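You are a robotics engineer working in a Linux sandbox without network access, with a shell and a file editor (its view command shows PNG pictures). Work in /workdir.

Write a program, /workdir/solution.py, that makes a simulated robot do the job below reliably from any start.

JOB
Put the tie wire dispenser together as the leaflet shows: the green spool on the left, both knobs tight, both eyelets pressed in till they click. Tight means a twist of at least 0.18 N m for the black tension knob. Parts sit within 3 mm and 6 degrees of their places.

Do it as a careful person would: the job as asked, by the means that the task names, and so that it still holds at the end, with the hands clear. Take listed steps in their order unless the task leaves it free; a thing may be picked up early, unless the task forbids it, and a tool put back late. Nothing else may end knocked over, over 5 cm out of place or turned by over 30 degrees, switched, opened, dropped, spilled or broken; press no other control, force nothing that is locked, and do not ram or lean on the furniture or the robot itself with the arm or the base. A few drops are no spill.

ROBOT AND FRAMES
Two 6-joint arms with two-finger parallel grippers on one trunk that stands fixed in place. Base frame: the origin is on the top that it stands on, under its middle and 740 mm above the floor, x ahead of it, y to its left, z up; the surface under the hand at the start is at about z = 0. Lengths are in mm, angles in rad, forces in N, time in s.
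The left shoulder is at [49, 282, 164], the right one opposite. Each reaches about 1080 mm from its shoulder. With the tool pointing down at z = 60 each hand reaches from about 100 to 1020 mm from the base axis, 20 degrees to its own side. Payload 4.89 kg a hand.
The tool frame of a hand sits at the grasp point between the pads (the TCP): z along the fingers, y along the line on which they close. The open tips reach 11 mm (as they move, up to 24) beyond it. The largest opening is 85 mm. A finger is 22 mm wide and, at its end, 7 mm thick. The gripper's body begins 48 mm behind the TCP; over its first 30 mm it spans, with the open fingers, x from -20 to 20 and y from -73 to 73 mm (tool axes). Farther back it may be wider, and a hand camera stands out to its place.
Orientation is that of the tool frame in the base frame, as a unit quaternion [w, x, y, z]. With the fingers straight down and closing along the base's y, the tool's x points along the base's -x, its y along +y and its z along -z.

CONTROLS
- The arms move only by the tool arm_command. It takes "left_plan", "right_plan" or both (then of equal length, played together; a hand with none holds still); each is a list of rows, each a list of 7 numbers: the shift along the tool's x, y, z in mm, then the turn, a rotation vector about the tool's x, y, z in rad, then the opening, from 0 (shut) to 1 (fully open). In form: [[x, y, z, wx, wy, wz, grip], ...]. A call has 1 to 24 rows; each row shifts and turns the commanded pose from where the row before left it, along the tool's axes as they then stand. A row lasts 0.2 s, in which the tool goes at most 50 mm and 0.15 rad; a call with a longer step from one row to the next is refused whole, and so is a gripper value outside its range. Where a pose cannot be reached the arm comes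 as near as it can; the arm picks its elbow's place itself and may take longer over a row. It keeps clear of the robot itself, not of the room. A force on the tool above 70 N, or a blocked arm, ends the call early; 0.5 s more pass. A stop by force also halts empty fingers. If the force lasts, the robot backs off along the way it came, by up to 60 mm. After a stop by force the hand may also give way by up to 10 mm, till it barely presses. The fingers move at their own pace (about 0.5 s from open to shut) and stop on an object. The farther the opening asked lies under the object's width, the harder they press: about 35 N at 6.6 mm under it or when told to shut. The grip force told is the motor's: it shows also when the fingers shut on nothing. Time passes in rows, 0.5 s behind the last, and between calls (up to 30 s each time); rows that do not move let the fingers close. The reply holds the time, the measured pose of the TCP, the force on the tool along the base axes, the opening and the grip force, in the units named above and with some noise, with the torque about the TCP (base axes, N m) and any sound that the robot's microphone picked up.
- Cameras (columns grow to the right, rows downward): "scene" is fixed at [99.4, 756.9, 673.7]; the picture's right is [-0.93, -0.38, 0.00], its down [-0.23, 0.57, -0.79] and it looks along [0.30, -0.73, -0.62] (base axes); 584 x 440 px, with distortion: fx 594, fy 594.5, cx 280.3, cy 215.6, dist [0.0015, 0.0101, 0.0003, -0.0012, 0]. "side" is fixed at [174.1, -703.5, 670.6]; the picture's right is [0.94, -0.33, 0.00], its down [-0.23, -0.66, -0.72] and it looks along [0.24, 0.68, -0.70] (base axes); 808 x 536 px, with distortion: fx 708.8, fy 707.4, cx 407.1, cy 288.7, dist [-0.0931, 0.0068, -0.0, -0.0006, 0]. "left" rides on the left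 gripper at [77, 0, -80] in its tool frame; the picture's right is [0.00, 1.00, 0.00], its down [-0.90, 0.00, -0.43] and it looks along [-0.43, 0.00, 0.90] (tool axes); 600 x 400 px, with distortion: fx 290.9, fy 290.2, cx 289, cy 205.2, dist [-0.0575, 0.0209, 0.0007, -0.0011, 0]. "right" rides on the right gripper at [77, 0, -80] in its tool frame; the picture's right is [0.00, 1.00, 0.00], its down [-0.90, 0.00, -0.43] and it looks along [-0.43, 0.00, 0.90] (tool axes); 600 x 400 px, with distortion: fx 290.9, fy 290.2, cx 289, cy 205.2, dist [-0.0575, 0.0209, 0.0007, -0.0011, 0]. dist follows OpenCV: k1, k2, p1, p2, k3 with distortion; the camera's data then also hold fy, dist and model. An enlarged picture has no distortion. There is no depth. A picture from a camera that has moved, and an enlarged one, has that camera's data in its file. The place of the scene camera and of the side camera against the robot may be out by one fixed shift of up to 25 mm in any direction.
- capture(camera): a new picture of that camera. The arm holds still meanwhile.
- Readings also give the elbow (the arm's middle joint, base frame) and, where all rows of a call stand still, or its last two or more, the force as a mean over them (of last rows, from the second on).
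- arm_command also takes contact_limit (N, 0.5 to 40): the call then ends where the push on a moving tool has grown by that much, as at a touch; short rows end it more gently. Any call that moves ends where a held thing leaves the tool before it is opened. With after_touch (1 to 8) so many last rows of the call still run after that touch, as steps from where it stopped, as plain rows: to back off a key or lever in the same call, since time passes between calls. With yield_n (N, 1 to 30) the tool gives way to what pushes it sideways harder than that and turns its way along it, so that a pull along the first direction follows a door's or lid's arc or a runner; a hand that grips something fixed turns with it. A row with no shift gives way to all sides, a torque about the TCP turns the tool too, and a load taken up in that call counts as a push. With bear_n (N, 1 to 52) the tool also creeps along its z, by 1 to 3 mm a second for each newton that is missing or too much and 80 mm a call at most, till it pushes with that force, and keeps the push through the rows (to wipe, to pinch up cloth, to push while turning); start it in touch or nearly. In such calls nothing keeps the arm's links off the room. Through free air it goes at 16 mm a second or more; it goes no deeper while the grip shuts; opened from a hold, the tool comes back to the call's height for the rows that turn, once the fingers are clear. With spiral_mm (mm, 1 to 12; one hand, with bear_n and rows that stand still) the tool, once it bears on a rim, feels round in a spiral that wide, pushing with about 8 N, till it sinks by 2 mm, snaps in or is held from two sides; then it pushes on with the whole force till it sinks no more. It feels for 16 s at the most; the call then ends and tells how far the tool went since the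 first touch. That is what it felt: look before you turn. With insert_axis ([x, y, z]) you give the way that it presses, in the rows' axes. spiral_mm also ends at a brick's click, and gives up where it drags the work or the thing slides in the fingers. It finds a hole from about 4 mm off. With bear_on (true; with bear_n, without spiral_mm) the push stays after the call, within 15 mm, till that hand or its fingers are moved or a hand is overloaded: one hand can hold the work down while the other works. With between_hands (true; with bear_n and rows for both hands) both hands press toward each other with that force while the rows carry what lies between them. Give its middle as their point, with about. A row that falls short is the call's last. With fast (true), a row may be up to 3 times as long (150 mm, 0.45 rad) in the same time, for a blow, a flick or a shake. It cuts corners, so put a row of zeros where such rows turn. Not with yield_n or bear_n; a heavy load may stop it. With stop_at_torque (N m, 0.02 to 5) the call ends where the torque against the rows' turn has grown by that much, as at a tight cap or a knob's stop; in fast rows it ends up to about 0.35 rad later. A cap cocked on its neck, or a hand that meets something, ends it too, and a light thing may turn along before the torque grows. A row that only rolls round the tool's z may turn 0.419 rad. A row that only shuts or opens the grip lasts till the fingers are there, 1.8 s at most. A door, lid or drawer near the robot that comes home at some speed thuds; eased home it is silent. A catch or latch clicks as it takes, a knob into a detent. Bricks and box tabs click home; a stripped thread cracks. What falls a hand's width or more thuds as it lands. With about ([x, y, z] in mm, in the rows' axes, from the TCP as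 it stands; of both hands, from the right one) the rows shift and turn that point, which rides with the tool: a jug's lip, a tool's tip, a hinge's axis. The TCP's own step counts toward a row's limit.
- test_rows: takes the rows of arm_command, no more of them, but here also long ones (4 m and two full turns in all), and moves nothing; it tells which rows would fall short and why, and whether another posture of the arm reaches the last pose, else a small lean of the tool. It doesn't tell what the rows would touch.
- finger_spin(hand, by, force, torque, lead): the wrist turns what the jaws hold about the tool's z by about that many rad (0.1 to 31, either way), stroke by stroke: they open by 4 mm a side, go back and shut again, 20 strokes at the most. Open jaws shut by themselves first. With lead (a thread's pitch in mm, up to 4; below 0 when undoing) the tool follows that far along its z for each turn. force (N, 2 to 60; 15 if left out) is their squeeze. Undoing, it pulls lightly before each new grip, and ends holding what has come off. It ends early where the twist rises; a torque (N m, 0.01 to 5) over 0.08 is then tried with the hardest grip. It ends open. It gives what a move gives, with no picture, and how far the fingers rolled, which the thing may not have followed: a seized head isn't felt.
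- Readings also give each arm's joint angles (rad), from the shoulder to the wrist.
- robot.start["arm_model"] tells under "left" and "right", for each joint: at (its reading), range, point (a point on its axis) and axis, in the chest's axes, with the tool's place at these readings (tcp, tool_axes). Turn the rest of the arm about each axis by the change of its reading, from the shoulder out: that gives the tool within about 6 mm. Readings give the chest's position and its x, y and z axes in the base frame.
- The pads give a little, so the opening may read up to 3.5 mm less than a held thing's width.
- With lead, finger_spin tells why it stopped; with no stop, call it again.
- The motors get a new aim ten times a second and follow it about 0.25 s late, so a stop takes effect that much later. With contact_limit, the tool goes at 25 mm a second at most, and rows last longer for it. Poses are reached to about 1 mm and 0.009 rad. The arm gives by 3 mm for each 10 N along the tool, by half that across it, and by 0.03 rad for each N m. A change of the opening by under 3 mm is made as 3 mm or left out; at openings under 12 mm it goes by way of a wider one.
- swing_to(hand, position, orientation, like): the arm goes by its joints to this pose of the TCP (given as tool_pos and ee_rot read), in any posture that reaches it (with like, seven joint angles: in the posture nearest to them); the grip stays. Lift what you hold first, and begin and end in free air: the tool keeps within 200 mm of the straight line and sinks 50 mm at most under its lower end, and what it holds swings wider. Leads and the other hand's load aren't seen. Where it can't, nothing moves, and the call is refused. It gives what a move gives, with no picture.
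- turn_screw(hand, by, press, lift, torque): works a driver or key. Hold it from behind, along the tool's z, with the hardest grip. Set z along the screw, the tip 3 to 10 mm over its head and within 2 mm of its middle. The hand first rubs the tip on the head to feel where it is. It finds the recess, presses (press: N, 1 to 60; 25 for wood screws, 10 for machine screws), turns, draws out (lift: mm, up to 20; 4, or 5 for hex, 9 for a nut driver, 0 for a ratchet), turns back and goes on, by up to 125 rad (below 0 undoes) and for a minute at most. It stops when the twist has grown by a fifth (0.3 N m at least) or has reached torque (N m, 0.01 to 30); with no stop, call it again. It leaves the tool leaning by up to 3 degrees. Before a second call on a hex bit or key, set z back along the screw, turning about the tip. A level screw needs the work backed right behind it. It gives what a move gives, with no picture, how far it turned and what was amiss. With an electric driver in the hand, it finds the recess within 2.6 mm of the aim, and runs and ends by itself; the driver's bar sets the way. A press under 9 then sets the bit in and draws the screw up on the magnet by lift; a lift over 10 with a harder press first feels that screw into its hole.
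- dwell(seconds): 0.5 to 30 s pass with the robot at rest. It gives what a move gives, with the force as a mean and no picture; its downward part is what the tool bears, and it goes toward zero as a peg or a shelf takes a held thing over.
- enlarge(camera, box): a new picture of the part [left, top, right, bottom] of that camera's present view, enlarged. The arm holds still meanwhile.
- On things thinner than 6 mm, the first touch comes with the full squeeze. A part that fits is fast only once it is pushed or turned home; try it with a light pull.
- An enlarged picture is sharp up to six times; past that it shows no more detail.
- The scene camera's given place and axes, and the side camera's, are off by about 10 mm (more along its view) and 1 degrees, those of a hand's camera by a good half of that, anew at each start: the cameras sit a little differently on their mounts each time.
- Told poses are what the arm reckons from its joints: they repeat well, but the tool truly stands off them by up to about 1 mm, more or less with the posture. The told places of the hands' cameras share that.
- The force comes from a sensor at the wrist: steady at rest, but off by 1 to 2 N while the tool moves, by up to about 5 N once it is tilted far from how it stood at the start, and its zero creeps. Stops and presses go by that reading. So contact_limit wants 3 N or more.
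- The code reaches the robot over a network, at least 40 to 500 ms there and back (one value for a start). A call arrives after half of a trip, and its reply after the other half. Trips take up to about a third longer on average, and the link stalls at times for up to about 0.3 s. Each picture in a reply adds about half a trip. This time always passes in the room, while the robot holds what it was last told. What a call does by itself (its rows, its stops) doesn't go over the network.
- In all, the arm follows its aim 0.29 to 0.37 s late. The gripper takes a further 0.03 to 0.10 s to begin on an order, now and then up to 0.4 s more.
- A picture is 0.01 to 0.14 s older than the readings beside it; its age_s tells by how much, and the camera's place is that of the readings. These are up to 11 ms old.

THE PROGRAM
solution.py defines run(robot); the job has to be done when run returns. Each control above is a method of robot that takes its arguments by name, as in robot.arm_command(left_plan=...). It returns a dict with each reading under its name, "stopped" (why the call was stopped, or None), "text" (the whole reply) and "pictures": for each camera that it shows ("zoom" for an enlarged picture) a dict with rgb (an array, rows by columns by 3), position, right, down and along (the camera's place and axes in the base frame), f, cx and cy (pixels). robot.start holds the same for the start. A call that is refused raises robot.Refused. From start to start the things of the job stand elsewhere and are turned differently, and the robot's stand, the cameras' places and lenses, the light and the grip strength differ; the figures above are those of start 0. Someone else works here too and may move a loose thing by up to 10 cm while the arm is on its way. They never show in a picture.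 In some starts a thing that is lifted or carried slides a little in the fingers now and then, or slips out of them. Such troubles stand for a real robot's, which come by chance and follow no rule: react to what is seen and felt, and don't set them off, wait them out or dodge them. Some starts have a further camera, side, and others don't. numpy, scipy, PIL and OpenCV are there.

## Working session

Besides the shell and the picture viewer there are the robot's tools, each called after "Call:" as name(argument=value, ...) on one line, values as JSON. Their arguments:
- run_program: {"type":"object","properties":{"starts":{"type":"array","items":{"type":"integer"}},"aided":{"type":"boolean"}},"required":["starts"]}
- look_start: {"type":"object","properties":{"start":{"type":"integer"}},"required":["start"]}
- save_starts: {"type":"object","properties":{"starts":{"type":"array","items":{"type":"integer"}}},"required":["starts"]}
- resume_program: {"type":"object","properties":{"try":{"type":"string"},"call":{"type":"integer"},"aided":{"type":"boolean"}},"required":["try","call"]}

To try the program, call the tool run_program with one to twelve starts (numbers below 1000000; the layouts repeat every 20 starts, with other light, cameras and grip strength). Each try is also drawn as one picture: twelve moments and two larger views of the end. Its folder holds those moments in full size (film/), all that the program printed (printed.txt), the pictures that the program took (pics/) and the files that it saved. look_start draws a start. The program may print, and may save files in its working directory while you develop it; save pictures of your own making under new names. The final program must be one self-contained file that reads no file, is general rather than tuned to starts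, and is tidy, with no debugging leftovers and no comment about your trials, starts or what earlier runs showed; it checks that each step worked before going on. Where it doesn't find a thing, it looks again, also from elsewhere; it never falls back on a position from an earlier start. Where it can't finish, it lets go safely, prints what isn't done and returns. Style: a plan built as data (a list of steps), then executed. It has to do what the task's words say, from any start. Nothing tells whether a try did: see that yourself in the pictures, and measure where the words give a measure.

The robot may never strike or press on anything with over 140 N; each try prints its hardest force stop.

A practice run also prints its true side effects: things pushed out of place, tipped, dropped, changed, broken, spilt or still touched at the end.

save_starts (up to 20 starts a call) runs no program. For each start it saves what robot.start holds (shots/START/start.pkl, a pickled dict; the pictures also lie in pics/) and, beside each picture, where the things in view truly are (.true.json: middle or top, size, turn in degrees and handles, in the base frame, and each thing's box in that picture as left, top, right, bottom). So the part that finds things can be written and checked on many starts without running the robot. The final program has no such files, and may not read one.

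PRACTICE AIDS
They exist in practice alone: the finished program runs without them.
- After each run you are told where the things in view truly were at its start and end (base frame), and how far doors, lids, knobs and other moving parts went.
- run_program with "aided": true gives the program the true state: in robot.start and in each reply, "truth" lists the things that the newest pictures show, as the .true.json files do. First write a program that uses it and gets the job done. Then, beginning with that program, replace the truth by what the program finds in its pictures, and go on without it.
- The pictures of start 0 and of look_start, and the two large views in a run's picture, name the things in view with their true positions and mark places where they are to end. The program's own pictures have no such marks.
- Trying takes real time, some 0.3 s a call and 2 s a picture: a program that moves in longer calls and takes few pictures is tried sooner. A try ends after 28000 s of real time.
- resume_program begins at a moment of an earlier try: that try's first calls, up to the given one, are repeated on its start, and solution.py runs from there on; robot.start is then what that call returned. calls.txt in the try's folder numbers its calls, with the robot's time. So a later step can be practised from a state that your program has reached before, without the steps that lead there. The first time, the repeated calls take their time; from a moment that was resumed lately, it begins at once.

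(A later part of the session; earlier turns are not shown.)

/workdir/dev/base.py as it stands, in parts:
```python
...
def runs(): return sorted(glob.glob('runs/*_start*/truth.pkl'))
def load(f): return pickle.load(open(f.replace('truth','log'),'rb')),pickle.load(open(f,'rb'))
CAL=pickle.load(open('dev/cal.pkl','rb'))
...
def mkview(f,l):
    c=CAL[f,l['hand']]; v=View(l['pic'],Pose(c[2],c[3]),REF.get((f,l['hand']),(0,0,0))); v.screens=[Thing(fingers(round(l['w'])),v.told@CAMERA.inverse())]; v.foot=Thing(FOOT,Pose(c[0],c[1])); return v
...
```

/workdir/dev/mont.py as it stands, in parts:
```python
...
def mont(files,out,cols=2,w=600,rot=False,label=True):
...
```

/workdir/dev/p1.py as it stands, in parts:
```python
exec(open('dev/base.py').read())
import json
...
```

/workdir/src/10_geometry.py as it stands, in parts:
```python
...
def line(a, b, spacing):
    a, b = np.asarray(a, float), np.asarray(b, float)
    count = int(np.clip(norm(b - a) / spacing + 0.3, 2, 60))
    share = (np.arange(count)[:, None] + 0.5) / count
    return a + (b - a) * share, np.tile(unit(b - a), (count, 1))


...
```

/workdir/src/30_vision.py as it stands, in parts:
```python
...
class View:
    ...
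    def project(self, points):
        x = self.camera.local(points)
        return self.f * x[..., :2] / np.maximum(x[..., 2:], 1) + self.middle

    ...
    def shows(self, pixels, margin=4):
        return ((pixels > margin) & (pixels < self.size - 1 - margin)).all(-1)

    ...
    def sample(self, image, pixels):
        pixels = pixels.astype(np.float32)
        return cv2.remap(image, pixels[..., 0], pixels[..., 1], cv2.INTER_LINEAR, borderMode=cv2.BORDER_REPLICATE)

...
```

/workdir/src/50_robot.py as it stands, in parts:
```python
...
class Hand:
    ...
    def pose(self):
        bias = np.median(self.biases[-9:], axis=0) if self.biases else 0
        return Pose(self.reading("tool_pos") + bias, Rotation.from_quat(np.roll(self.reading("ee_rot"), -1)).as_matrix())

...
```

Call:
run_program(starts=[1,3,19], aided=true)

```text
start 1: the program ran to its end; ended at 331 s after 294 calls; force stops 0; side effects: none; picture: runs/011_start1/film.png
truly, at the start (base frame, mm): wire guide bridge middle [514.0, -344.0, 29.0], turned 72.0 degrees; cork brake pad middle [205.0, 300.0, 14.0], turned 60.0 degrees; green wire spool middle [496.0, 434.0, 39.0], turned -180.0 degrees; blue thrust collar middle [194.0, 170.0, 6.0], turned -32.0 degrees; cork brake pad middle [232.0, 35.0, 19.0], turned -111.0 degrees; bare wire spool middle [466.0, 230.0, 39.0], turned -70.0 degrees; blue thrust collar middle [344.0, 410.0, 20.0], turned -69.0 degrees; black tension knob middle [262.0, -189.0, 22.0], turned -34.0 degrees; white guide eyelet middle [312.0, -131.0, 23.0], turned 66.0 degrees; black tension knob middle [294.0, -266.0, 22.0], turned 151.0 degrees; white guide eyelet middle [407.0, -295.0, 23.0], turned 77.0 degrees; tie wire leaflet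 middle [642.0, 74.0, 133.0], turned -90.0 degrees; red dispenser foot middle [375.0, 30.0, 62.0], turned -90.0 degrees; tie wire work board middle [365.0, 30.0, 14.0], turned -90.0 degrees; orange work t-shirt middle [354.0, 608.0, 40.0], its own corners (two of the hem, then the upper outer ends) [[357.0, 726.0, 7.0], [365.0, 590.0, 1.0], [247.0, 707.0, 5.0], [420.0, 687.0, 1.0]], the middle of its top edge [334.0, 479.0, 10.0], 13% lying open
truly, at the end (base frame, mm): wire guide bridge middle [514.0, -344.0, 29.0], turned 72.0 degrees; cork brake pad middle [402.0, -18.0, 34.0], turned 50.0 degrees; green wire spool middle [402.0, 78.0, 64.0], turned 132.0 degrees; blue thrust collar middle [402.0, 79.0, 95.0], turned -57.0 degrees; cork brake pad middle [402.0, 78.0, 34.0], turned -106.0 degrees; bare wire spool middle [402.0, -18.0, 64.0], turned -93.0 degrees; blue thrust collar middle [402.0, -18.0, 95.0], turned -126.0 degrees; black tension knob middle [262.0, -189.0, 22.0], turned -34.0 degrees; white guide eyelet middle [312.0, -131.0, 23.0], turned 66.0 degrees; black tension knob middle [294.0, -266.0, 22.0], turned 151.0 degrees; white guide eyelet middle [407.0, -295.0, 23.0], turned 77.0 degrees; orange work t-shirt middle [354.0, 608.0, 40.0], its own corners (two of the hem, then the upper outer ends) [[357.0, 726.0, 7.0], [365.0, 590.0, 1.0], [247.0, 707.0, 5.0], [420.0, 687.0, 1.0]], the middle of its top edge [334.0, 479.0, 10.0], 13% lying open
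331 dev time limit

start 3: the program ran to its end; ended at 332 s after 259 calls; force stops 0; side effects: ties collar0 is still touched; picture: runs/011_start3/film.png
truly, at the start (base frame, mm): wire guide bridge middle [304.0, -325.0, 43.0], turned 3.0 degrees; cork brake pad middle [122.0, 246.0, 5.0], turned 140.0 degrees; green wire spool middle [376.0, 421.0, 39.0], turned 89.0 degrees; blue thrust collar middle [314.0, 450.0, 20.0], turned 60.0 degrees; cork brake pad middle [191.0, 170.0, 19.0], turned 31.0 degrees; bare wire spool middle [426.0, 232.0, 39.0], turned -96.0 degrees; blue thrust collar middle [185.0, 262.0, 20.0], turned -53.0 degrees; black tension knob middle [195.0, -111.0, 22.0], turned 28.0 degrees; white guide eyelet middle [243.0, -89.0, 23.0], turned 53.0 degrees; black tension knob middle [156.0, -221.0, 15.0], turned -155.0 degrees; white guide eyelet middle [274.0, -220.0, 23.0], turned 10.0 degrees; tie wire leaflet middle [591.0, 5.0, 133.0], turned -87.0 degrees; red dispenser foot middle [325.0, 80.0, 62.0], turned -90.0 degrees; tie wire work board middle [315.0, 80.0, 14.0], turned -90.0 degrees; orange work t-shirt middle [304.0, 658.0, 40.0], its own corners (two of the hem, then the upper outer ends) [[307.0, 776.0, 7.0], [315.0, 640.0, 1.0], [197.0, 757.0, 5.0], [370.0, 737.0, 1.0]], the middle of its top edge [284.0, 529.0, 10.0], 13% lying open
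truly, at the end (base frame, mm): wire guide bridge middle [304.0, -325.0, 43.0], turned 3.0 degrees; cork brake pad middle [352.0, 32.0, 34.0], turned 105.0 degrees; green wire spool middle [352.0, 128.0, 64.0], turned 32.0 degrees; blue thrust collar middle [314.0, 450.0, 60.0], turned 60.0 degrees; cork brake pad middle [352.0, 128.0, 35.0], turned 42.0 degrees; bare wire spool middle [352.0, 32.0, 64.0], turned -134.0 degrees; blue thrust collar middle [185.0, 262.0, 20.0], turned -53.0 degrees; black tension knob middle [195.0, -111.0, 22.0], turned 27.0 degrees; white guide eyelet middle [243.0, -89.0, 23.0], turned 53.0 degrees; black tension knob middle [156.0, -221.0, 15.0], turned -155.0 degrees; white guide eyelet middle [274.0, -220.0, 23.0], turned 10.0 degrees; orange work t-shirt middle [304.0, 658.0, 40.0], its own corners (two of the hem, then the upper outer ends) [[307.0, 776.0, 7.0], [315.0, 640.0, 1.0], [197.0, 757.0, 5.0], [370.0, 737.0, 1.0]], the middle of its top edge [284.0, 529.0, 10.0], 13% lying open; red dispenser foot middle [325.0, 80.0, 62.0], turned -90.0 degrees; tie wire work board middle [315.0, 80.0, 14.0], turned -90.0 degrees
207 green spool on the left: the left arm was stopped: stopped in row 10 (left hand): the arm was blocked (hand on something outside); the commanded pose is now the measured one
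210 green spool on the left: the left arm was stopped: stopped in row 3 (left hand): the arm was blocked; the commanded pose is now the measured one
214 green spool on the left: the left arm was stopped: stopped in row 2 (left hand): the arm was blocked; the commanded pose is now the measured one
331 dev time limit

start 19: the program ran to its end; ended at 334 s after 282 calls; force stops 0; side effects: none; picture: runs/011_start19/film.png
truly, at the start (base frame, mm): wire guide bridge middle [465.0, -260.0, 43.0], turned -90.0 degrees; cork brake pad middle [302.0, 370.0, 19.0], turned -5.0 degrees; green wire spool middle [468.0, 408.0, 39.0], turned 29.0 degrees; blue thrust collar middle [218.0, 291.0, 20.0], turned -17.0 degrees; cork brake pad middle [172.0, -15.0, 5.0], turned -159.0 degrees; bare wire spool middle [488.0, 183.0, 39.0], turned -79.0 degrees; blue thrust collar middle [185.0, 220.0, 6.0], turned -88.0 degrees; black tension knob middle [240.0, -220.0, 22.0], turned 167.0 degrees; white guide eyelet middle [408.0, -245.0, 23.0], turned 16.0 degrees; black tension knob middle [229.0, -287.0, 22.0], turned -33.0 degrees; white guide eyelet middle [399.0, -347.0, 23.0], turned -128.0 degrees; tie wire leaflet middle [643.0, 11.0, 133.0], turned -87.0 degrees; red dispenser foot middle [375.0, 30.0, 62.0], turned -90.0 degrees; tie wire work board middle [365.0, 30.0, 14.0], turned -90.0 degrees
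truly, at the end (base frame, mm): wire guide bridge middle [465.0, -260.0, 43.0], turned -90.0 degrees; cork brake pad middle [402.0, 78.0, 35.0], turned -46.0 degrees; green wire spool middle [402.0, 78.0, 64.0], turned -17.0 degrees; blue thrust collar middle [218.0, 291.0, 20.0], turned -17.0 degrees; cork brake pad middle [402.0, -18.0, 34.0], turned -179.0 degrees; bare wire spool middle [403.0, -18.0, 64.0], turned -111.0 degrees; blue thrust collar middle [185.0, 220.0, 6.0], turned -88.0 degrees; black tension knob middle [240.0, -220.0, 22.0], turned 167.0 degrees; white guide eyelet middle [408.0, -245.0, 23.0], turned 16.0 degrees; black tension knob middle [229.0, -287.0, 22.0], turned -33.0 degrees; white guide eyelet middle [399.0, -347.0, 23.0], turned -128.0 degrees; red dispenser foot middle [375.0, 30.0, 62.0], turned -90.0 degrees; tie wire work board middle [365.0, 30.0, 14.0], turned -90.0 degrees; orange work t-shirt middle [354.0, 608.0, 40.0], its own corners (two of the hem, then the upper outer ends) [[356.0, 726.0, 7.0], [365.0, 590.0, 1.0], [247.0, 707.0, 5.0], [420.0, 687.0, 1.0]], the middle of its top edge [334.0, 480.0, 10.0], 13% lying open
167 right brake pad: the fingers missed the brake pad
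178 right brake pad: the brake pad isn't where it was seen
334 dev time limit
```

```bash
cd /workdir; ls runs/011_start1 | head -20; head -150 runs/011_start1/log.txt | cut -c1-230
```

```text
calls.txt
film
film.png
log.txt
pics
printed.txt
solution.py
v001.jpg
v001.pkl
v002.jpg
v002.pkl
v003.jpg
v003.pkl
v004.jpg
v004.pkl
v005.jpg
v005.pkl
v006.jpg
v006.pkl
v007.jpg
   0.0  > survey
   1.3   c1 L 3  [541.1 296.6 400.1] F [-0.3  0.4 -0.3] Tz -0.010 w 85.1 g 0.1 j6 -0.02   
   2.4   c2 R 2  [ 535.2 -166.8  400.6] F [ 0.3 -0.1 -0.8] Tz -0.020 w 85.1 g 0.0 j6 0.24   
   2.4   > sight_foot
   2.4    > overlook 0
   2.4     > travel right [ 344.8 -290.   423.4] z[-0.247  0.    -0.969] 85.00
   4.4      c4 R 6  [ 345.  -289.6  423.3] F [ 0.4 -0.3  0.9] Tz -0.030 w 85.1 g 0.1 j6 -0.01   
   5.5      c5 R 2  [ 345.1 -289.6  423.4] F [ 0.6 -0.2  0.8] Tz -0.020 w 85.1 g 0.0 j6 -0.01   
   5.5     > travel left [344.8 290.  423.4] z[-0.247  0.    -0.969] 85.00
   7.3      c7 L 5  [345.  290.8 423.5] F [0.3 1.  0.4] Tz 0.030 w 85.1 g 0.0 j6 -0.01   
   8.4      c8 L 2  [344.8 289.5 423.7] F [0.7 1.2 0.4] Tz 0.030 w 85.1 g 0.1 j6 -0.01   
   8.4   > set_camera left
   8.4    > travel right [ 400. -620.  400.] z[ 0.  0. -1.] 85.00
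  11.6     c11 R 9  [ 399.  -621.5  400.7] F [ 0.6 -0.1  0.1] Tz -0.010 w 85.1 g 0.1 j6 -0.89   
  12.6     c12 R 2  [ 399.8 -620.1  399.5] F [ 0.4 -0.8  0.3] Tz 0.000 w 85.1 g 0.0 j6 -0.87   
  12.6    > travel left [411.   28.9 281.2] z[-0.435  0.    -0.9  ]
  15.1     c14 L 8  [410.1  28.5 280.5] F [0.2 1.9 0.4] Tz 0.100 w 85.1 g 0.0 j6 0.44   
  16.2     c15 L 2  [409.9  28.8 281.1] F [ 0.1  1.9 -0.3] Tz 0.120 w 85.1 g 0.1 j6 0.44   
  16.2    > travel left [366.8  58.5 192.3] z[ 0.  0. -1.]
  19.5     c18 L 11  [366.7  57.6 192.6] F [0.1 0.3 0.1] Tz 0.010 w 85.1 g 0.1 j6 -0.71   
  20.6     c19 L 2  [365.7  58.2 191.6] F [ 0.  -0.1 -0.1] Tz 0.010 w 85.1 g 0.0 j6 -0.71   
  20.6    > travel left [309.2  28.9 180.1] z[ 0.247  0.    -0.969]
  23.9     c22 L 11  [309.1  29.6 181.2] F [ 0.1 -0.1 -0.1] Tz 0.010 w 85.1 g 0.0 j6 0.78   
  25.0     c23 L 2  [308.1  28.5 180. ] F [-0.3 -0.3 -0.5] Tz 0.030 w 85.1 g 0.0 j6 0.79   
  25.0    > travel left [366.8  -0.8 192.3] z[ 0.  0. -1.]
  28.4     c26 L 11  [366.6  -0.8 192.7] F [-0.8  0.4 -0.2] Tz 0.000 w 85.1 g 0.1 j6 1.99   
  29.4     c27 L 2  [366.   -1.6 192.3] F [-0.4  0.4  0.2] Tz 0.000 w 85.1 g 0.0 j6 1.98   
  29.4    #001 calibrate <thing [375.1  28.9  20.7] z[ 0. -0.  1.]> -> <thing [375.7  30.2  15. ] z[ 0. -0.  1.]> m 0.78 0.70 0.69 0.76  [ 2.3 -2.7  5.9] z[-0.001 -0.003  1.   ] 1.0s
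  29.4   > set_camera right
  29.4    > travel left [400. 620. 400.] z[ 0.  0. -1.] 85.00
  35.7     c30 L 19  [397.3 621.3 398.6] F [0.2 0.4 0.2] Tz -0.010 w 85.1 g 0.1 j6 -0.89   
  36.8     c31 L 2  [399.4 619.8 399.6] F [0.  0.1 0. ] Tz 0.000 w 85.1 g 0.0 j6 -0.88   
  36.8    > travel right [411.   28.9 281.2] z[-0.435  0.    -0.9  ]
  41.4     c33 R 18  [409.7  29.7 283.1] F [-0.3 -1.1  0.9] Tz -0.070 w 85.1 g 0.0 j6 0.52   
  42.5     c34 R 2  [411.3  27.9 281.2] F [-0.5 -0.8  0.5] Tz -0.070 w 85.1 g 0.1 j6 0.52   
  42.5    > travel right [366.8  -0.8 192.3] z[ 0.  0. -1.]
  45.8     c37 R 11  [366.5  -0.9 191.9] F [ 1.  -0.1  0.4] Tz 0.010 w 85.1 g 0.0 j6 -0.62   
  46.8     c38 R 2  [368.   -0.7 192.8] F [ 0.3 -0.3  0. ] Tz 0.010 w 85.1 g 0.0 j6 -0.63   
  46.8    > travel right [309.2  28.9 180.1] z[ 0.247  0.    -0.969]
  50.2     c41 R 11  [308.8  27.7 179.8] F [ 0.4 -1.2 -0.3] Tz 0.060 w 85.1 g 0.0 j6 0.88   
  51.3     c42 R 2  [309.2  28.7 179.8] F [ 0.4 -1.2 -0.6] Tz 0.060 w 85.1 g 0.0 j6 0.88   
  51.3    > travel right [366.8  58.5 192.3] z[ 0.  0. -1.]
  54.6     c45 R 11  [366.3  58.5 192.5] F [-0.2 -0.5  0.1] Tz -0.010 w 85.1 g 0.1 j6 2.06   
  55.7     c46 R 2  [367.2  57.8 192.2] F [-0.4 -0.2 -0.1] Tz 0.000 w 85.1 g 0.0 j6 2.06   
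  55.7    #002 calibrate <thing [375.1  28.9  20.7] z[ 0. -0.  1.]> -> <thing [374.8  30.5  15.3] z[ 0. -0.  1.]> m 0.70 0.70 0.72 0.72  [ 3.5  7.3 -8.4] z[ 0.003 -0.007  1.   ] 1.0s
  55.7   > overlook 0
  55.7    > travel right [ 370.1 -259.7  423.4] z[-0.247  0.    -0.969] 85.00
  60.1     c49 R 11  [ 369.3 -258.8  424.8] F [-0.6 -0.2  0.6] Tz -0.020 w 85.1 g 0.0 j6 0.07   
  61.2     c50 R 2  [ 369.7 -259.8  423.4] F [0.1 0.3 0.2] Tz 0.010 w 85.1 g 0.0 j6 0.08   
  61.2    > travel left [370.1 320.3 423.4] z[-0.247  0.    -0.969] 85.00
  63.6     c52 L 8  [367.7 319.5 422.7] F [0.4 1.3 0. ] Tz 0.040 w 85.1 g 0.0 j6 -0.09   
  64.7     c53 L 2  [370.4 320.3 423.7] F [-0.1  0.8  0.3] Tz 0.020 w 85.1 g 0.0 j6 -0.09   
  64.7   > search [7]
  64.7    > overlook 0
  64.7    #003 recognise <green spool [413.5 481.   22. ] z[0. 0. 1.]> -> None  0.3s
  64.7    #004 recognise <green spool [ 430. -545.   22.] z[0. 0. 1.]> -> None  0.3s
  64.7    #005 recognise <green spool [512.5 443.5  22. ] z[0. 0. 1.]> -> <green spool [495.3 432.9  43.6] z[-0. -0.  1.]> m 0.73 err [-0.8 -1.1  4.6] tilt 0/0  0.4s
  64.7    #006 recognise <bare spool [451.  230.5  22. ] z[0. 0. 1.]> -> <bare spool [464.6 231.2  44. ] z[-0. -0.  1.]> m 0.84 err [-1.4  1.2  5. ] tilt 0/0  0.5s
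  64.7    #007 recognise <brake pad [232.   41.5  22. ] z[0. 0. 1.]> -> <brake pad [231.9  37.6  20.8] z[0. 0. 1.]> m 0.90 err [-0.1  2.6  1.8] tilt 0/0  0.3s
  64.7    #008 recognise <brake pad [208. 301.  22.] z[0. 0. 1.]> -> <brake pad [205.2 301.2  13.3] z[-0.463  0.002  0.886]> m 0.89 err [ 0.2  1.2 -0.7] tilt 28/28  0.2s
  64.7    #009 recognise <thrust collar [196. 175.  22.] z[0. 0. 1.]> -> <thrust collar [194.6 172.    8.5] z[0. 0. 1.]> m 0.87 err [0.6 2.  2.5] tilt 0/0  0.3s
  64.7    #010 recognise <thrust collar [344.5 410.5  22. ] z[0. 0. 1.]> -> <thrust collar [345.1 410.2  26.5] z[-0.093 -0.158  0.983]> m 0.90 err [1.1 0.2 6.5] tilt 11/0  0.2s
  64.7    #011 recognise <tension knob [ 95.5 292.   22. ] z[0. 0. 1.]> -> None  0.3s
  64.7    #012 recognise <tension knob [ 95.5 368.5  22. ] z[0. 0. 1.]> -> None  0.3s
  64.7    #013 recognise <tension knob [ 437.5 -531.5   22. ] z[0. 0. 1.]> -> None  0.3s
  64.7    #014 recognise <tension knob [604.  617.5  22. ] z[0. 0. 1.]> -> None  0.2s
  64.7    #015 recognise <tension knob [503.5 -74.   22. ] z[0. 0. 1.]> -> None  0.2s
  64.7    #016 recognise <guide eyelet [ 409.  -294.5   22. ] z[0. 0. 1.]> -> <guide eyelet [ 406.5 -293.1   31.9] z[-0.  0.  1.]> m 0.85 err [-0.6  1.9  5.4] tilt 0/0  0.3s
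  64.7    #017 recognise <guide eyelet [ 311.5 -128.    22. ] z[0. 0. 1.]> -> <guide eyelet [ 311.6 -131.4   32.5] z[ 0. -0.  1.]> m 0.80 err [-0.4 -0.4  6. ] tilt 0/0  0.4s
  64.7    #018 recognise <guide bridge [ 521.5 -344.8   65. ] z[-0.047 -0.131  0.99 ]> -> <guide bridge [ 529.2 -352.3   20.1] z[-0.409  0.118  0.905]> m 0.84 err [ 25.4 -11.2 -31.5] tilt 25/0  0.8s
  64.7    > overlook 1
  64.7     > travel right [ 415.2 -119.7  370.8] z[-0.296  0.    -0.955] 85.00
  80.0      c77 R 4  [ 414.5 -120.4  370.8] F [ 0.4 -0.1  0.3] Tz -0.020 w 85.1 g 0.1 j6 0.33   
  81.0      c78 R 2  [ 414.7 -119.4  370.8] F [ 0.  -0.7  0.6] Tz -0.040 w 85.1 g 0.0 j6 0.34   
  81.0     > travel left [415.2 180.3 370.8] z[-0.296  0.    -0.955] 85.00
  82.7      c80 L 4  [414.3 180.  370. ] F [-0.1  1.5  0.3] Tz 0.070 w 85.1 g 0.0 j6 0.23   
  83.8      c81 L 2  [414.8 181.1 371.8] F [-0.2  1.   0.1] Tz 0.050 w 85.1 g 0.0 j6 0.23   
  83.8    #019 recognise <tension knob [ 296.5 -266.    22. ] z[0. 0. 1.]> -> <tension knob [ 295.3 -265.    27.1] z[-0. -0.  1.]> m 0.87 err [1.3 1.  2.6] tilt 0/0  0.3s
  83.8    #020 recognise <tension knob [ 262.  -189.5   22. ] z[0. 0. 1.]> -> <tension knob [ 262.6 -188.7   26. ] z[-0. -0.  1.]> m 0.82 err [0.6 0.3 1.5] tilt 0/0  0.4s
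  83.8  > slide_on <seat brake pad +48>
  83.8   > put_in <seat brake pad +48> 37.00 8
  83.8    > fetch <seat brake pad +48>
  83.8     > inspect left <brake pad [231.9  37.6  20.8] z[0. 0. 1.]>
  83.8      > travel right [ 400. -620.  400.] z[ 0.  0. -1.] 85.00
  89.7       c89 R 14  [ 398.  -620.5  400.6] F [ 0.4 -0.2 -0.4] Tz -0.020 w 85.1 g 0.1 j6 -0.88   
  90.7       c90 R 2  [ 400.6 -620.3  399.5] F [-0.1 -0.4 -0.1] Tz 0.000 w 85.1 g 0.0 j6 -0.87   
  90.7      > travel left [262.2  20.2 131.7] z[-0.373  0.215 -0.902] 85.00
  93.5       c92 L 9  [260.5  19.1 132.9] F [0.9 1.  0.1] Tz 0.100 w 85.1 g 0.0 j6 0.20   
  94.6       c93 L 2  [261.5  19.3 131.9] F [0.1 0.7 0. ] Tz 0.050 w 85.1 g 0.1 j6 0.20   
  94.6      #021 recognise <brake pad [231.9  37.6  20.8] z[0. 0. 1.]> -> <brake pad [233.4  35.1  20. ] z[-0.  0.  1.]> m 0.97 err [1.4 0.1 1. ] tilt 0/0  0.3s
  94.6      > travel left [195.1  57.2 127.5] z[ 0.214 -0.124 -0.969] 85.00
  97.3       c96 L 6  [194.6  58.1 128.3] F [-0.4 -0.7 -0.2] Tz 0.010 w 85.1 g 0.1 j6 0.39   
  98.4       c97 L 2  [195.   56.7 127.3] F [-0.4 -0.5  0.2] Tz 0.020 w 85.1 g 0.0 j6 0.39   
  98.4      #022 recognise <brake pad [233.4  35.1  20. ] z[0. 0. 1.]> -> <brake pad [233.2  35.3  18.8] z[-0.  0.  1.]> m 0.94 0.92 err [ 1.2  0.3 -0.2] tilt 0/0  0.6s
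  98.4     < inspect <brake pad [233.5  35.1  18.4] z[-0.  0.  1.]>
  98.4     > pick_up <brake pad [233.5  35.1  18.4] z[-0.  0.  1.]> <seat brake pad +48> <goal [402.5  78.3  35.7]> left
  98.4      > plan_fetch <brake pad [233.5  35.1  18.4] z[-0.  0.  1.]> <seat brake pad +48> <goal [402.5  78.3  35.7]> left
  98.4      < plan_fetch <pick left <top tau 0 held [ 0.   0.  19.2] z[ 0.  0. -1.]> open 60 <goal [402.5  78.3  35.7]> cost 0.2>
  98.4      > grasp left <brake pad [233.5  35.1  18.4] z[-0.  0.  1.]> <top tau 0 held [ 0.   0.  19.2] z[ 0.  0. -1.]> 60 <brake pad [233.5  35.1  18.4] z[-0.  0.  1.]>
  98.4       > travel left [233.5  35.1  97.6] z[ 0. -0. -1.] 60 [[233.5  35.1  37.6] z[ 0. -0. -1.]]
 101.0        c100 L 3  [232.6  34.9  97.8] F [-0.7  0.6  0.5] Tz 0.030 w 60.4 g 0.0 j6 0.07   
 102.1        c101 L 2  [232.5  34.9  97.7] F [-0.6  0.3  0.2] Tz 0.020 w 60.4 g 0.0 j6 0.07   
 102.1       #023 refit <brake pad [233.5  35.1  18.4] z[-0.  0.  1.]> -> <brake pad [233.4  34.8  18.4] z[-0.  0.  1.]> m 0.91 err [ 1.4 -0.2 -0.6] tilt 0/0  0.0s
 103.5       c103 L 2  [233.2  34.6  60.9] F [ 0.1  0.2 -0.1] Tz 0.020 w 60.4 g 0.1 j6 0.06   
 104.3       c104 L 1  [233.2  34.5  61.1] F [-0.2  0.   0.2] Tz 0.020 w 60.4 g 0.1 j6 0.06   
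 105.2       c105 L 1  [232.4  35.   61.4] F [-0.1  0.   0.6] Tz 0.020 w 60.4 g 0.1 j6 0.08   
 106.1       c106 L 1  [233.3  34.5  60.2] F [-0.1  0.   0.5] Tz 0.020 w 60.4 g 0.1 j6 0.08   
 107.0       c107 L 1  [232.5  35.1  61.1] F [ 0.  -0.1  0.2] Tz 0.010 w 60.4 g 0.0 j6 0.06   
 108.8       c108 L 6 {'contact_limit': 6.0} [232.4  34.8  37.9] F [0.2 0.3 0.7] Tz 0.030 w 60.4 g 0.2 j6 0.07   
 110.1       c109 L 1  [232.4  34.8  38. ] F [0.2 0.1 0.9] Tz 0.030 w 41.6 g 19.6 j6 0.07   
 111.8      c110 L 5  [232.9  34.7  77.8] F [-0.1 -0.1 -0.2] Tz -0.010 w 41.6 g 19.9 j6 0.07   
 111.8     < pick_up <pick left <top tau 0 held [ 0.   0.  19.2] z[ 0.  0. -1.]> open 60 <goal [402.5  78.3  35.7]> cost 0.2>
 111.8    < fetch left
 111.8    > carry left <goal [402.5  78.3  35.7]>
 111.8     > hover left <goal [402.5  78.3  35.7]>
 111.8      > travel left [428.1  60.8 149.9] z[-0.  0. -1.]
 114.8       c112 L 9  [428.   59.7 150.7] F [-0.4 -0.4  0. ] Tz 0.020 w 41.6 g 20.3 j6 -0.09   
 115.9       c113 L 2  [427.2  60.  149.5] F [-0.1  0.   0.4] Tz 0.020 w 41.6 g 19.9 j6 -0.09   
 115.9     < hover <placing [402.5  78.3  35.7] drop 15>
 115.9     > measure_load left
 115.9      #024 fit_held <brake pad [427.7  60.1 130. ] z[0.003 0.003 1.   ]> -> <brake pad [428.   60.5 130. ] z[-0.005  0.008  1.   ]> m 0.91 err [ 2.  -0.5 -0. ] tilt 1/0  0.2s
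 115.9     < measure_load 0.01
 115.9    < carry <placing [402.5  78.3  35.7] drop 15>
 115.9    > measure_dispenser left <seat brake pad +48>
 115.9     #025 refit <thing [375.7  30.2  15. ] z[ 0. -0.  1.]> -> <thing [375.9  30.6  14.8] z[ 0. -0.  1.]> m 0.71   0.1s
 115.9    < measure_dispenser [375.9  30.6  14.8] z[ 0. -0.  1.]
 117.6    c116 L 2  [402.1  78.5 150.2] F [ 0.5 -0.4  0.6] Tz 0.010 w 41.6 g 20.6 j6 -0.10   
 118.5    c117 L 1  [404.   78.7 138. ] F [-0.3  0.2  0. ] Tz 0.020 w 41.6 g 19.8 j6 -0.10   
 119.3    c118 L 1  [402.2  78.4 137.3] F [-0.3 -0.1  0.4] Tz 0.000 w 41.6 g 20.3 j6 -0.10   
 120.2    c119 L 1  [402.1  78.4 138.2] F [0.1 0.4 0.5] Tz 0.000 w 41.6 g 20.0 j6 -0.11   
 121.1    c120 L 1  [403.   77.8 138. ] F [0.  0.3 0.3] Tz 0.020 w 41.6 g 20.0 j6 -0.10   
 121.9    c121 L 1  [403.1  77.9 136.9] F [0.  0.  0.2] Tz 0.010 w 41.6 g 19.6 j6 -0.10   
 125.6    c122 L 15 {'contact_limit': 8} [402.8  78.4  70. ] F [-0.4 -2.7  1.3] Tz 0.040 w 41.6 g 19.8 j6 -0.10   
 125.6   < put_in [left, [403.4  78.4  54.5] z[-0.007  0.007 -1.   ]]
 125.6   > confirm left <seat brake pad +48>
 125.6    > let_go left 124.00
 126.7     c123 L 1  [402.7  78.6  69.6] F [-0.2  0.   0.5] Tz 0.030 w 53.6 g 0.0 j6 -0.10   
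 128.9     c124 L 7  [402.4  78.2 194.1] F [-0.1  0.2 -0.6] Tz 0.000 w 53.6 g 0.0 j6 -0.10   
 129.8    c125 L 1  [402.4  78.2 193.8] F [ 0.1  0.  -0.3] Tz 0.000 w 53.6 g 0.0 j6 -0.10   
 129.8    #026 refit <brake pad [403.3  78.5  35.3] z[ 0. -0.  1.]> -> <brake pad [403.2  78.7  36. ] z[ 0. -0.  1.]> m 0.97 err [1.2 0.7 1. ] tilt 0/0  0.0s
 129.8  > slide_on <seat brake pad -48>
 129.8   > put_in <seat brake pad -48> 37.00 8
 129.8    > fetch <seat brake pad -48>
 129.8     > inspect left <brake pad [205.2 301.2  13.3] z[-0.463  0.002  0.886]>
 129.8      > travel left [258.7 270.4 111.8] z[-0.558  0.322 -0.765] 85.00
 132.4       c128 L 7  [258.4 271.4 111.9] F [ 0.4  0.4 -0.7] Tz 0.060 w 85.1 g 0.0 j6 -0.21   
 133.4       c129 L 2  [258.9 269.6 111.3] F [ 0.5  0.6 -0.5] Tz 0.090 w 85.1 g 0.0 j6 -0.20   
 133.4      #027 recognise <brake pad [205.2 301.2  13.3] z[0. 0. 1.]> -> <brake pad [206.4 300.   13.6] z[-0.463 -0.001  0.886]> m 0.93 err [ 1.4 -0.  -0.4] tilt 28/28  0.2s
 133.4      > travel left [184.3 261.7 121.1] z[ 0.124  0.214 -0.969] 85.00
 137.9       c132 L 15  [183.6 261.9 121. ] F [ 0.1 -1.   0. ] Tz 0.060 w 85.1 g 0.0 j6 1.58   
```

```bash
cd /workdir && sed -n '100,106p' runs/011_start1/calls.txt | cut -c1-400; grep -n -A12 "green spool on the left" runs/011_start3/log.txt | head -5; grep -n "blocked" runs/011_start3/log.txt | head -3
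```

```text
100 101.0 s arm_command
101 102.1 s arm_command
102 102.2 s enlarge
103 103.5 s arm_command
104 104.3 s arm_command
105 105.2 s arm_command
106 106.1 s arm_command
209: 206.7  PRINT green spool on the left: the left arm was stopped: stopped in row 10 (left hand): the arm was blocked (hand on something outside); the commanded pose is now the measured one
210- 206.7  > recover
211- 207.7   c164 L 1  [466.4 243.4 235.3] F [0.5 2.6 0.9] Tz 0.290 w 85.3 g 0.0 j6 -0.11   
212- 208.9   c165 R 1  [ 400.2 -619.5  400. ] F [ 0.   0.6 -0.5] Tz -0.010 w 85.3 g 0.1 j6 -0.87   
213- 208.9  > slide_on <seat green spool +48>
203: 206.7       c163 L 17  [466.5 243.4 235.2] F [0.5 2.6 1. ] Tz 0.290 w 85.3 g 0.1 j6 -0.11  stopped in row 10 (left hand): the arm was blocked (hand on something outside); the commanded pose is now the measured one 
204: 206.7       ! Mishap the left arm was stopped: stopped in row 10 (left hand): the arm was blocked (hand on something outside); the commanded pose is now the measured one
205: 206.7      ! Mishap the left arm was stopped: stopped in row 10 (left hand): the arm was blocked (hand on something outside); the commanded pose is now the measured one
```

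```bash
cd /workdir && awk '$1>170 && $1<240' runs/011_start3/log.txt | cut -c1-250
```

```text
 171.1        c137 L 11  [172.8 237.9  67.3] F [-0.1  1.5  1. ] Tz 0.170 w 60.5 g 0.1 j6 0.06   
 172.3        c138 L 2  [173.  239.   67.3] F [-0.4  1.6  0.8] Tz 0.190 w 60.5 g 0.0 j6 0.07   
 172.3       #030 refit <brake pad [122.5 245.4   4.4] z[-0. -0.  1.]> -> <brake pad [122.7 245.4   4.4] z[-0. -0.  1.]> m 0.91 err [ 0.7 -0.6 -0.6] tilt 0/0  0.0s
 173.9       c140 L 2  [147.3 242.2  41.5] F [0.4 1.9 1.1] Tz 0.220 w 60.5 g 0.1 j6 0.07   
 174.9       c141 L 1  [147.1 242.4  41.1] F [0.4 2.  0.7] Tz 0.220 w 60.5 g 0.1 j6 0.07   
 175.9       c142 L 1  [145.9 243.4  42.1] F [0.4 2.4 0.9] Tz 0.250 w 60.5 g 0.1 j6 0.07   
 176.9       c143 L 1  [148.  242.3  41.1] F [0.2 1.9 0.9] Tz 0.210 w 60.5 g 0.2 j6 0.07   
 177.9       c144 L 1  [146.8 242.4  41. ] F [0.2 1.9 0.8] Tz 0.210 w 60.5 g 0.0 j6 0.08   
 179.9       c145 L 6 {'contact_limit': 6.0} [130.3 245.6  25.8] F [0.4 2.  0.9] Tz 0.220 w 60.5 g 0.1 j6 0.07   
 181.2       c146 L 1  [130.6 245.4  24.9] F [0.7 1.9 0.7] Tz 0.200 w 42.1 g 32.9 j6 0.07   
 182.9      c147 L 5  [130.8 245.9  65.7] F [0.2 1.6 0.3] Tz 0.180 w 42.1 g 33.2 j6 0.07   
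 182.9     < pick_up <pick left <top tau 45 held [-8.5  0.  20.2] z[ 0.707  0.    -0.707]> open 60 <goal [352.6  31.8  35.3]> cost 2.9>
 182.9    < fetch left
 182.9    > carry left <goal [352.6  31.8  35.3]>
 182.9     > hover left <goal [352.6  31.8  35.3]>
 182.9      > travel left [380.8   4.6 150.6] z[-0.509  0.491 -0.707]
 186.9       c149 L 11  [380.7   5.4 150. ] F [0.  3.  1.7] Tz 0.240 w 42.1 g 32.7 j6 -0.06   
 188.1       c150 L 2  [381.6   5.5 150.8] F [0.3 2.3 2. ] Tz 0.210 w 42.1 g 33.1 j6 -0.06   
 188.1     < hover <placing [352.6  31.8  35.3] drop 0>
 188.1     > measure_load left
 188.1      #031 fit_held <brake pad [375.7  10.3 130. ] z[-0.006  0.001  1.   ]> -> <brake pad [376.   10.2 131. ] z[-0.004 -0.001  1.   ]> m 0.97 err [ 1.  -0.8 -0. ] tilt 0/0  0.2s
 188.1     < measure_load 0.00
 188.1    < carry <placing [352.6  31.8  35.3] drop 0>
 188.1    > measure_dispenser left <seat brake pad -48>
 188.1     #032 refit <thing [325.   79.4  14.5] z[ 0. -0.  1.]> -> <thing [325.5  78.5  14.5] z[-0. -0.  1.]> m 0.71   0.1s
 188.1    < measure_dispenser [325.5  78.5  14.5] z[-0. -0.  1.]
 190.5    c153 L 2  [358.3  25.2 151.3] F [1.1 2.2 2.1] Tz 0.220 w 42.1 g 32.6 j6 -0.06   
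 191.5    c154 L 1  [358.2  25.8 138.1] F [0.8 2.7 1.7] Tz 0.280 w 42.1 g 32.5 j6 -0.07   
 192.5    c155 L 1  [359.3  25.8 138.3] F [0.3 2.6 1.5] Tz 0.220 w 42.1 g 32.9 j6 -0.07   
 193.5    c156 L 1  [358.5  25.7 138.1] F [0.8 2.8 1.7] Tz 0.280 w 42.1 g 33.0 j6 -0.06   
 198.4    c157 L 19 {'contact_limit': 8} [358.8  25.7  54.3] F [0.3 3.5 3.2] Tz 0.300 w 42.1 g 32.6 j6 -0.06  stopped in row 19 (left hand): the force on the tool changed by as much as was asked; the commanded pose now lies on the row's line, as far 
 198.4   < put_in [left, [358.5  24.9  54.6] z[-0.509  0.489 -0.709]]
 198.4   > confirm left <seat brake pad -48>
 198.4    > let_go left 124.00
 199.7     c158 L 1  [358.7  25.8  54.2] F [0.3 3.3 2.1] Tz 0.280 w 53.7 g 0.0 j6 -0.06   
 201.9     c159 L 7  [358.3  26.2 178. ] F [0.7 3.3 1.3] Tz 0.310 w 53.7 g 0.0 j6 -0.06   
 203.0    c160 L 1  [358.3  26.2 177.8] F [0.6 3.3 1.4] Tz 0.300 w 53.7 g 0.1 j6 -0.06   
 203.0    #033 refit <brake pad [353.   30.6  35. ] z[-0. -0.  1.]> -> <brake pad [353.1  30.8  35.7] z[-0. -0.  1.]> m 1.00 err [ 1.1 -1.2  0.7] tilt 0/0  0.0s
 203.0  > slide_on <seat green spool +48>
 203.0   > put_in <seat green spool +48> 61.00 8
 203.0    > fetch <seat green spool +48>
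 203.0     > inspect left <green spool [374.3 420.   45.9] z[-0. -0.  1.]>
 203.0      > travel left [466.1 420.  140. ] z[-0.813  0.    -0.582] 85.00
 206.7       c163 L 17  [466.5 243.4 235.2] F [0.5 2.6 1. ] Tz 0.290 w 85.3 g 0.1 j6 -0.11  stopped in row 10 (left hand): the arm was blocked (hand on something outside); the commanded pose is now the measured one 
 206.7       ! Mishap the left arm was stopped: stopped in row 10 (left hand): the arm was blocked (hand on something outside); the commanded pose is now the measured one
 206.7      ! Mishap the left arm was stopped: stopped in row 10 (left hand): the arm was blocked (hand on something outside); the commanded pose is now the measured one
 206.7     ! Mishap the left arm was stopped: stopped in row 10 (left hand): the arm was blocked (hand on something outside); the commanded pose is now the measured one
 206.7    ! Mishap the left arm was stopped: stopped in row 10 (left hand): the arm was blocked (hand on something outside); the commanded pose is now the measured one
 206.7   ! Mishap the left arm was stopped: stopped in row 10 (left hand): the arm was blocked (hand on something outside); the commanded pose is now the measured one
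 206.7  PRINT green spool on the left: the left arm was stopped: stopped in row 10 (left hand): the arm was blocked (hand on something outside); the commanded pose is now the measured one
 206.7  > recover
 207.7   c164 L 1  [466.4 243.4 235.3] F [0.5 2.6 0.9] Tz 0.290 w 85.3 g 0.0 j6 -0.11   
 208.9   c165 R 1  [ 400.2 -619.5  400. ] F [ 0.   0.6 -0.5] Tz -0.010 w 85.3 g 0.1 j6 -0.87   
 208.9  > slide_on <seat green spool +48>
 208.9   > put_in <seat green spool +48> 61.00 8
 208.9    > fetch <seat green spool +48>
 208.9     > inspect left <green spool [374.3 420.   45.9] z[-0. -0.  1.]>
 208.9      > travel left [466.1 420.  140. ] z[-0.813  0.    -0.582] 85.00
 210.5       c167 L 6  [465.2 256.9 232.6] F [-0.6  2.   1.7] Tz 0.190 w 85.3 g 0.0 j6 -0.11  stopped in row 3 (left hand): the arm was blocked; the commanded pose is now the measured one 
 210.5       ! Mishap the left arm was stopped: stopped in row 3 (left hand): the arm was blocked; the commanded pose is now the measured one
 210.5      ! Mishap the left arm was stopped: stopped in row 3 (left hand): the arm was blocked; the commanded pose is now the measured one
 210.5     ! Mishap the left arm was stopped: stopped in row 3 (left hand): the arm was blocked; the commanded pose is now the measured one
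 210.5    ! Mishap the left arm was stopped: stopped in row 3 (left hand): the arm was blocked; the commanded pose is now the measured one
 210.5   ! Mishap the left arm was stopped: stopped in row 3 (left hand): the arm was blocked; the commanded pose is now the measured one
 210.5  PRINT green spool on the left: the left arm was stopped: stopped in row 3 (left hand): the arm was blocked; the commanded pose is now the measured one
 210.5  > recover
 211.6   c168 L 1  [465.2 256.9 232.6] F [0.  2.2 1.7] Tz 0.230 w 85.3 g 0.0 j6 -0.11   
 212.6   c169 R 1  [ 400.6 -619.1  400.2] F [0.3 1.1 0.4] Tz 0.000 w 85.3 g 0.1 j6 -0.86   
 212.6  > slide_on <seat green spool +48>
 212.6   > put_in <seat green spool +48> 61.00 8
 212.6    > fetch <seat green spool +48>
 212.6     > inspect left <green spool [374.3 420.   45.9] z[-0. -0.  1.]>
 212.6      > travel left [440.  420.  159.8] z[-0.644  0.    -0.765] 85.00
 214.1       c171 L 5  [466.  269.3 226.8] F [-0.1  2.5  1.2] Tz 0.270 w 85.3 g 0.2 j6 -0.12  stopped in row 2 (left hand): the arm was blocked; the commanded pose is now the measured one 
 214.1       ! Mishap the left arm was stopped: stopped in row 2 (left hand): the arm was blocked; the commanded pose is now the measured one
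 214.1      ! Mishap the left arm was stopped: stopped in row 2 (left hand): the arm was blocked; the commanded pose is now the measured one
 214.1     ! Mishap the left arm was stopped: stopped in row 2 (left hand): the arm was blocked; the commanded pose is now the measured one
 214.1    ! Mishap the left arm was stopped: stopped in row 2 (left hand): the arm was blocked; the commanded pose is now the measured one
 214.1   ! Mishap the left arm was stopped: stopped in row 2 (left hand): the arm was blocked; the commanded pose is now the measured one
 214.1  PRINT green spool on the left: the left arm was stopped: stopped in row 2 (left hand): the arm was blocked; the commanded pose is now the measured one
 214.1  > recover
 215.1   c172 L 1  [466.  268.7 227.2] F [0.  2.2 1.3] Tz 0.260 w 85.3 g 0.1 j6 -0.12   
 216.2   c173 R 1  [ 400.2 -619.6  400. ] F [-0.3  0.5  0.1] Tz -0.010 w 85.3 g 0.1 j6 -0.87   
 216.2  > slide_on <seat green spool +48>
 216.2   > put_in <seat green spool +48> 61.00 8
 216.2    > fetch <seat green spool +48>
 216.2     > inspect left <green spool [374.3 420.   45.9] z[-0. -0.  1.]>
 216.2      > travel left [440.  420.  159.8] z[-0.644  0.    -0.765] 85.00
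 218.6       c175 L 5  [439.7 421.2 159.5] F [0.4 1.3 0.4] Tz 0.130 w 85.3 g 0.0 j6 -0.20   
 219.8       c176 L 2  [440.8 420.4 160.4] F [0.3 0.7 0.3] Tz 0.060 w 85.3 g 0.0 j6 -0.20   
 219.8      #034 recognise <green spool [374.3 420.   45.9] z[0. 0. 1.]> -> <green spool [376.7 420.2  41.2] z[-0.  0.  1.]> m 0.88 err [ 0.6 -0.8  2.2] tilt 0/0  0.3s
 219.8      > travel left [356.7 408.7 170.6] z[ 0.  0. -1.] 85.00
 223.2       c179 L 7  [357.1 409.3 171.2] F [ 0.8  0.7 -0.1] Tz 0.000 w 85.3 g 0.0 j6 0.09   
 224.4       c180 L 2  [355.9 410.4 171. ] F [0.5 0.4 0.4] Tz -0.010 w 85.3 g 0.0 j6 0.09   
 224.4      #035 recognise <green spool [376.7 420.2  41.2] z[0. 0. 1.]> -> <green spool [376.  420.2  40.6] z[-0.  0.  1.]> m 0.86 0.77 err [ 0.  -0.8  1.6] tilt 0/0  0.8s
 224.4     < inspect <green spool [376.6 420.6  39.2] z[-0.  0.  1.]>
 224.4     > pick_up <green spool [376.6 420.6  39.2] z[-0.  0.  1.]> <seat green spool +48> <goal [352.3 127.8  64.8]> left
 224.4      > plan_fetch <green spool [376.6 420.6  39.2] z[-0.  0.  1.]> <seat green spool +48> <goal [352.3 127.8  64.8]> left
 224.4      < plan_fetch <pick left <top tau 0 held [ 0.   0.  18.1] z[ 0.  0. -1.]> open 73 <goal [352.3 127.8  64.8]> cost 0.0>
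 224.4      > grasp left <green spool [376.6 420.6  39.2] z[-0.  0.  1.]> <top tau 0 held [ 0.   0.  18.1] z[ 0.  0. -1.]> 72.80 <green spool [376.6 420.6  39.2] z[-0.  0.  1.]>
 224.4       > travel left [376.6 420.6 117.3] z[ 0. -0. -1.] 72.80 [[376.6 420.6  57.3] z[ 0. -0. -1.]]
 227.4        c183 L 2  [376.9 420.4 118.3] F [-0.1 -0.2  0.4] Tz -0.020 w 73.2 g 0.0 j6 0.04   
 228.6        c184 L 2  [377.  421.6 117.3] F [ 0.3 -0.1  0.1] Tz 0.000 w 73.2 g 0.0 j6 0.04   
 228.6       #036 refit <green spool [376.6 420.6  39.2] z[-0.  0.  1.]> -> <green spool [375.8 420.1  39.3] z[-0.  0.  1.]> m 0.75 err [-0.2 -0.9  0.3] tilt 0/0  0.0s
 230.0       c186 L 1  [376.  421.6 121.9] F [ 0.2  0.7 -0.6] Tz -0.010 w 73.2 g 0.0 j6 0.03   
 231.1       c187 L 1  [375.9 421.6 121.8] F [ 0.3  0.6 -0.6] Tz -0.010 w 73.2 g 0.0 j6 0.04   
 232.1       c188 L 1  [376.  420.6 122. ] F [ 0.1  0.4 -0.3] Tz 0.000 w 73.2 g 0.0 j6 0.04   
 233.1       c189 L 1  [375.8 420.8 121.3] F [ 0.4  0.3 -0.1] Tz -0.010 w 73.2 g 0.0 j6 0.05   
 234.1       c190 L 1  [376.  420.9 121.4] F [ 0.4  0.5 -0.2] Tz 0.000 w 73.2 g 0.1 j6 0.04   
 237.9       c191 L 15 {'contact_limit': 6.0} [376.4 421.3  58.5] F [0.  0.1 0.4] Tz -0.030 w 73.2 g 0.0 j6 0.04   
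 239.2       c192 L 1  [376.1 421.2  58.6] F [-0.6  0.   0.8] Tz -0.010 w 54.8 g 35.6 j6 0.04   
```

```bash
cd /workdir && ls runs/011_start3/film shots/3/pics; cat dev/mont.py
```

```text
runs/011_start3/film:
00_0s.png
01_24s.png
02_41s.png
03_64s.png
04_86s.png
05_103s.png
06_130s.png
07_153s.png
08_191s.png
09_238s.png
10_278s.png
11_332s.png

shots/3/pics:
000_left.json
000_left.png
000_left.true.json
000_right.json
000_right.png
000_right.true.json
000_scene.json
000_scene.png
000_scene.true.json
000_side.json
000_side.png
000_side.true.json
import sys,cv2,numpy as np
def mont(files,out,cols=2,w=600,rot=False,label=True):
    ims=[]
    for f in files:
        im=cv2.imread(f) if isinstance(f,str) else f
        if rot: im=im[::-1,::-1]
        im=cv2.resize(im,(w,int(im.shape[0]*w/im.shape[1])),interpolation=cv2.INTER_AREA if im.shape[1]>w else cv2.INTER_CUBIC)
        if label and isinstance(f,str): cv2.putText(im,'/'.join(f.split('/')[-3:]).replace('pics/',''),(3,12),0,0.4,(0,255,255),1)
        ims.append(im)
    h=max(i.shape[0] for i in ims)
    rows=(len(ims)+cols-1)//cols
    o=np.zeros((rows*h,cols*w,3),np.uint8)
    for k,i in enumerate(ims): o[k//cols*h:k//cols*h+i.shape[0],k%cols*w:k%cols*w+w]=i
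    cv2.imwrite(out,o)
if __name__=='__main__':
    a=sys.argv[1:]
    mont(a[4:],a[0],int(a[1]),int(a[2]),a[3]=='1')
```

View /workdir/runs/011_start3/film.png

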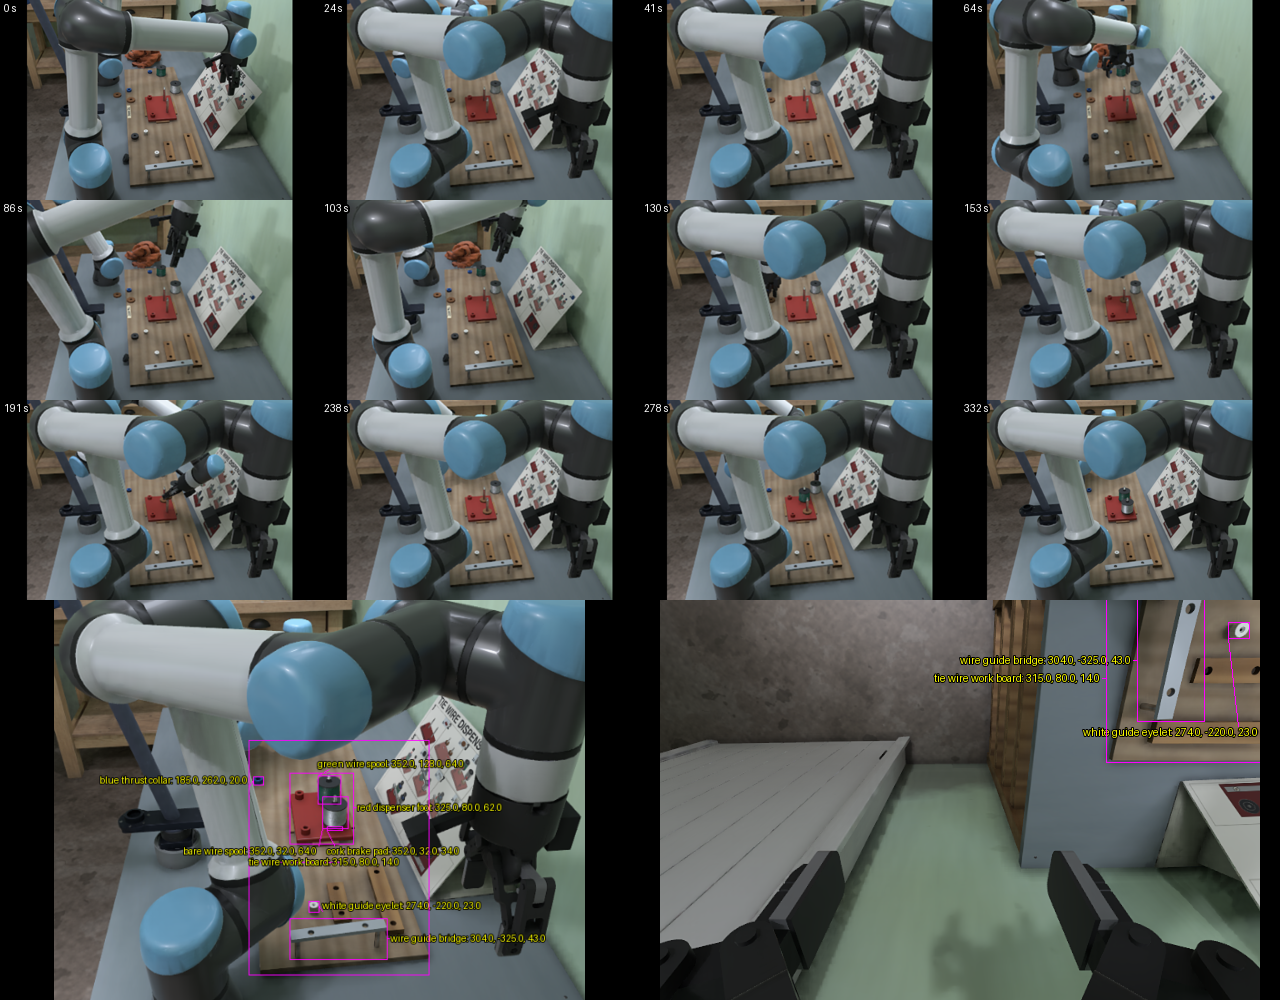

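```bash
cd /workdir && cat > dev/w1.py <<'EOF'
exec(open('dev/base.py').read())
import json
ims=[]
for f in runs():
    L,T=load(f)
    W=[l for l in L if l['tag']=='wide' and (f,l['hand']) in CAL]
    if len(W)<2: continue
    g=np.dstack(np.meshgrid(np.arange(-400,600,3.),np.arange(-1000,1000,3.),[0.]))
    out=np.zeros(g.shape,np.uint8)
    for l in W[:2]:
        v=mkview(f,l); G=g+[*v.foot.pose.p[:2],0]; px=v.project(G); m=v.shows(px)&((g[...,1]>0)==(l['hand']=='left'))
        out[m]=v.sample(v.rgb,px)[m]
    out=np.ascontiguousarray((255*(out[::-1,:,::-1]/255.)**.7).astype(np.uint8))
    for x in (350,400,450): cv2.line(out,(int((x+400)/3),0),(int((x+400)/3),40),(0,0,255),1); cv2.line(out,(int((x+400)/3),500),(int((x+400)/3),520),(0,0,255),1)
    for y in range(-900,901,100): cv2.putText(out,str(y),(0,int((1000-y)/3)),0,.3,(0,255,255))
    cv2.putText(out,f[9:17]+str(v.foot.pose.p[:2].round()),(40,12),0,.45,(0,255,255)); ims.append(out)
mont(ims,'/tmp/o.png',6,333)
EOF
python dev/w1.py
```

```text
(no output)
```

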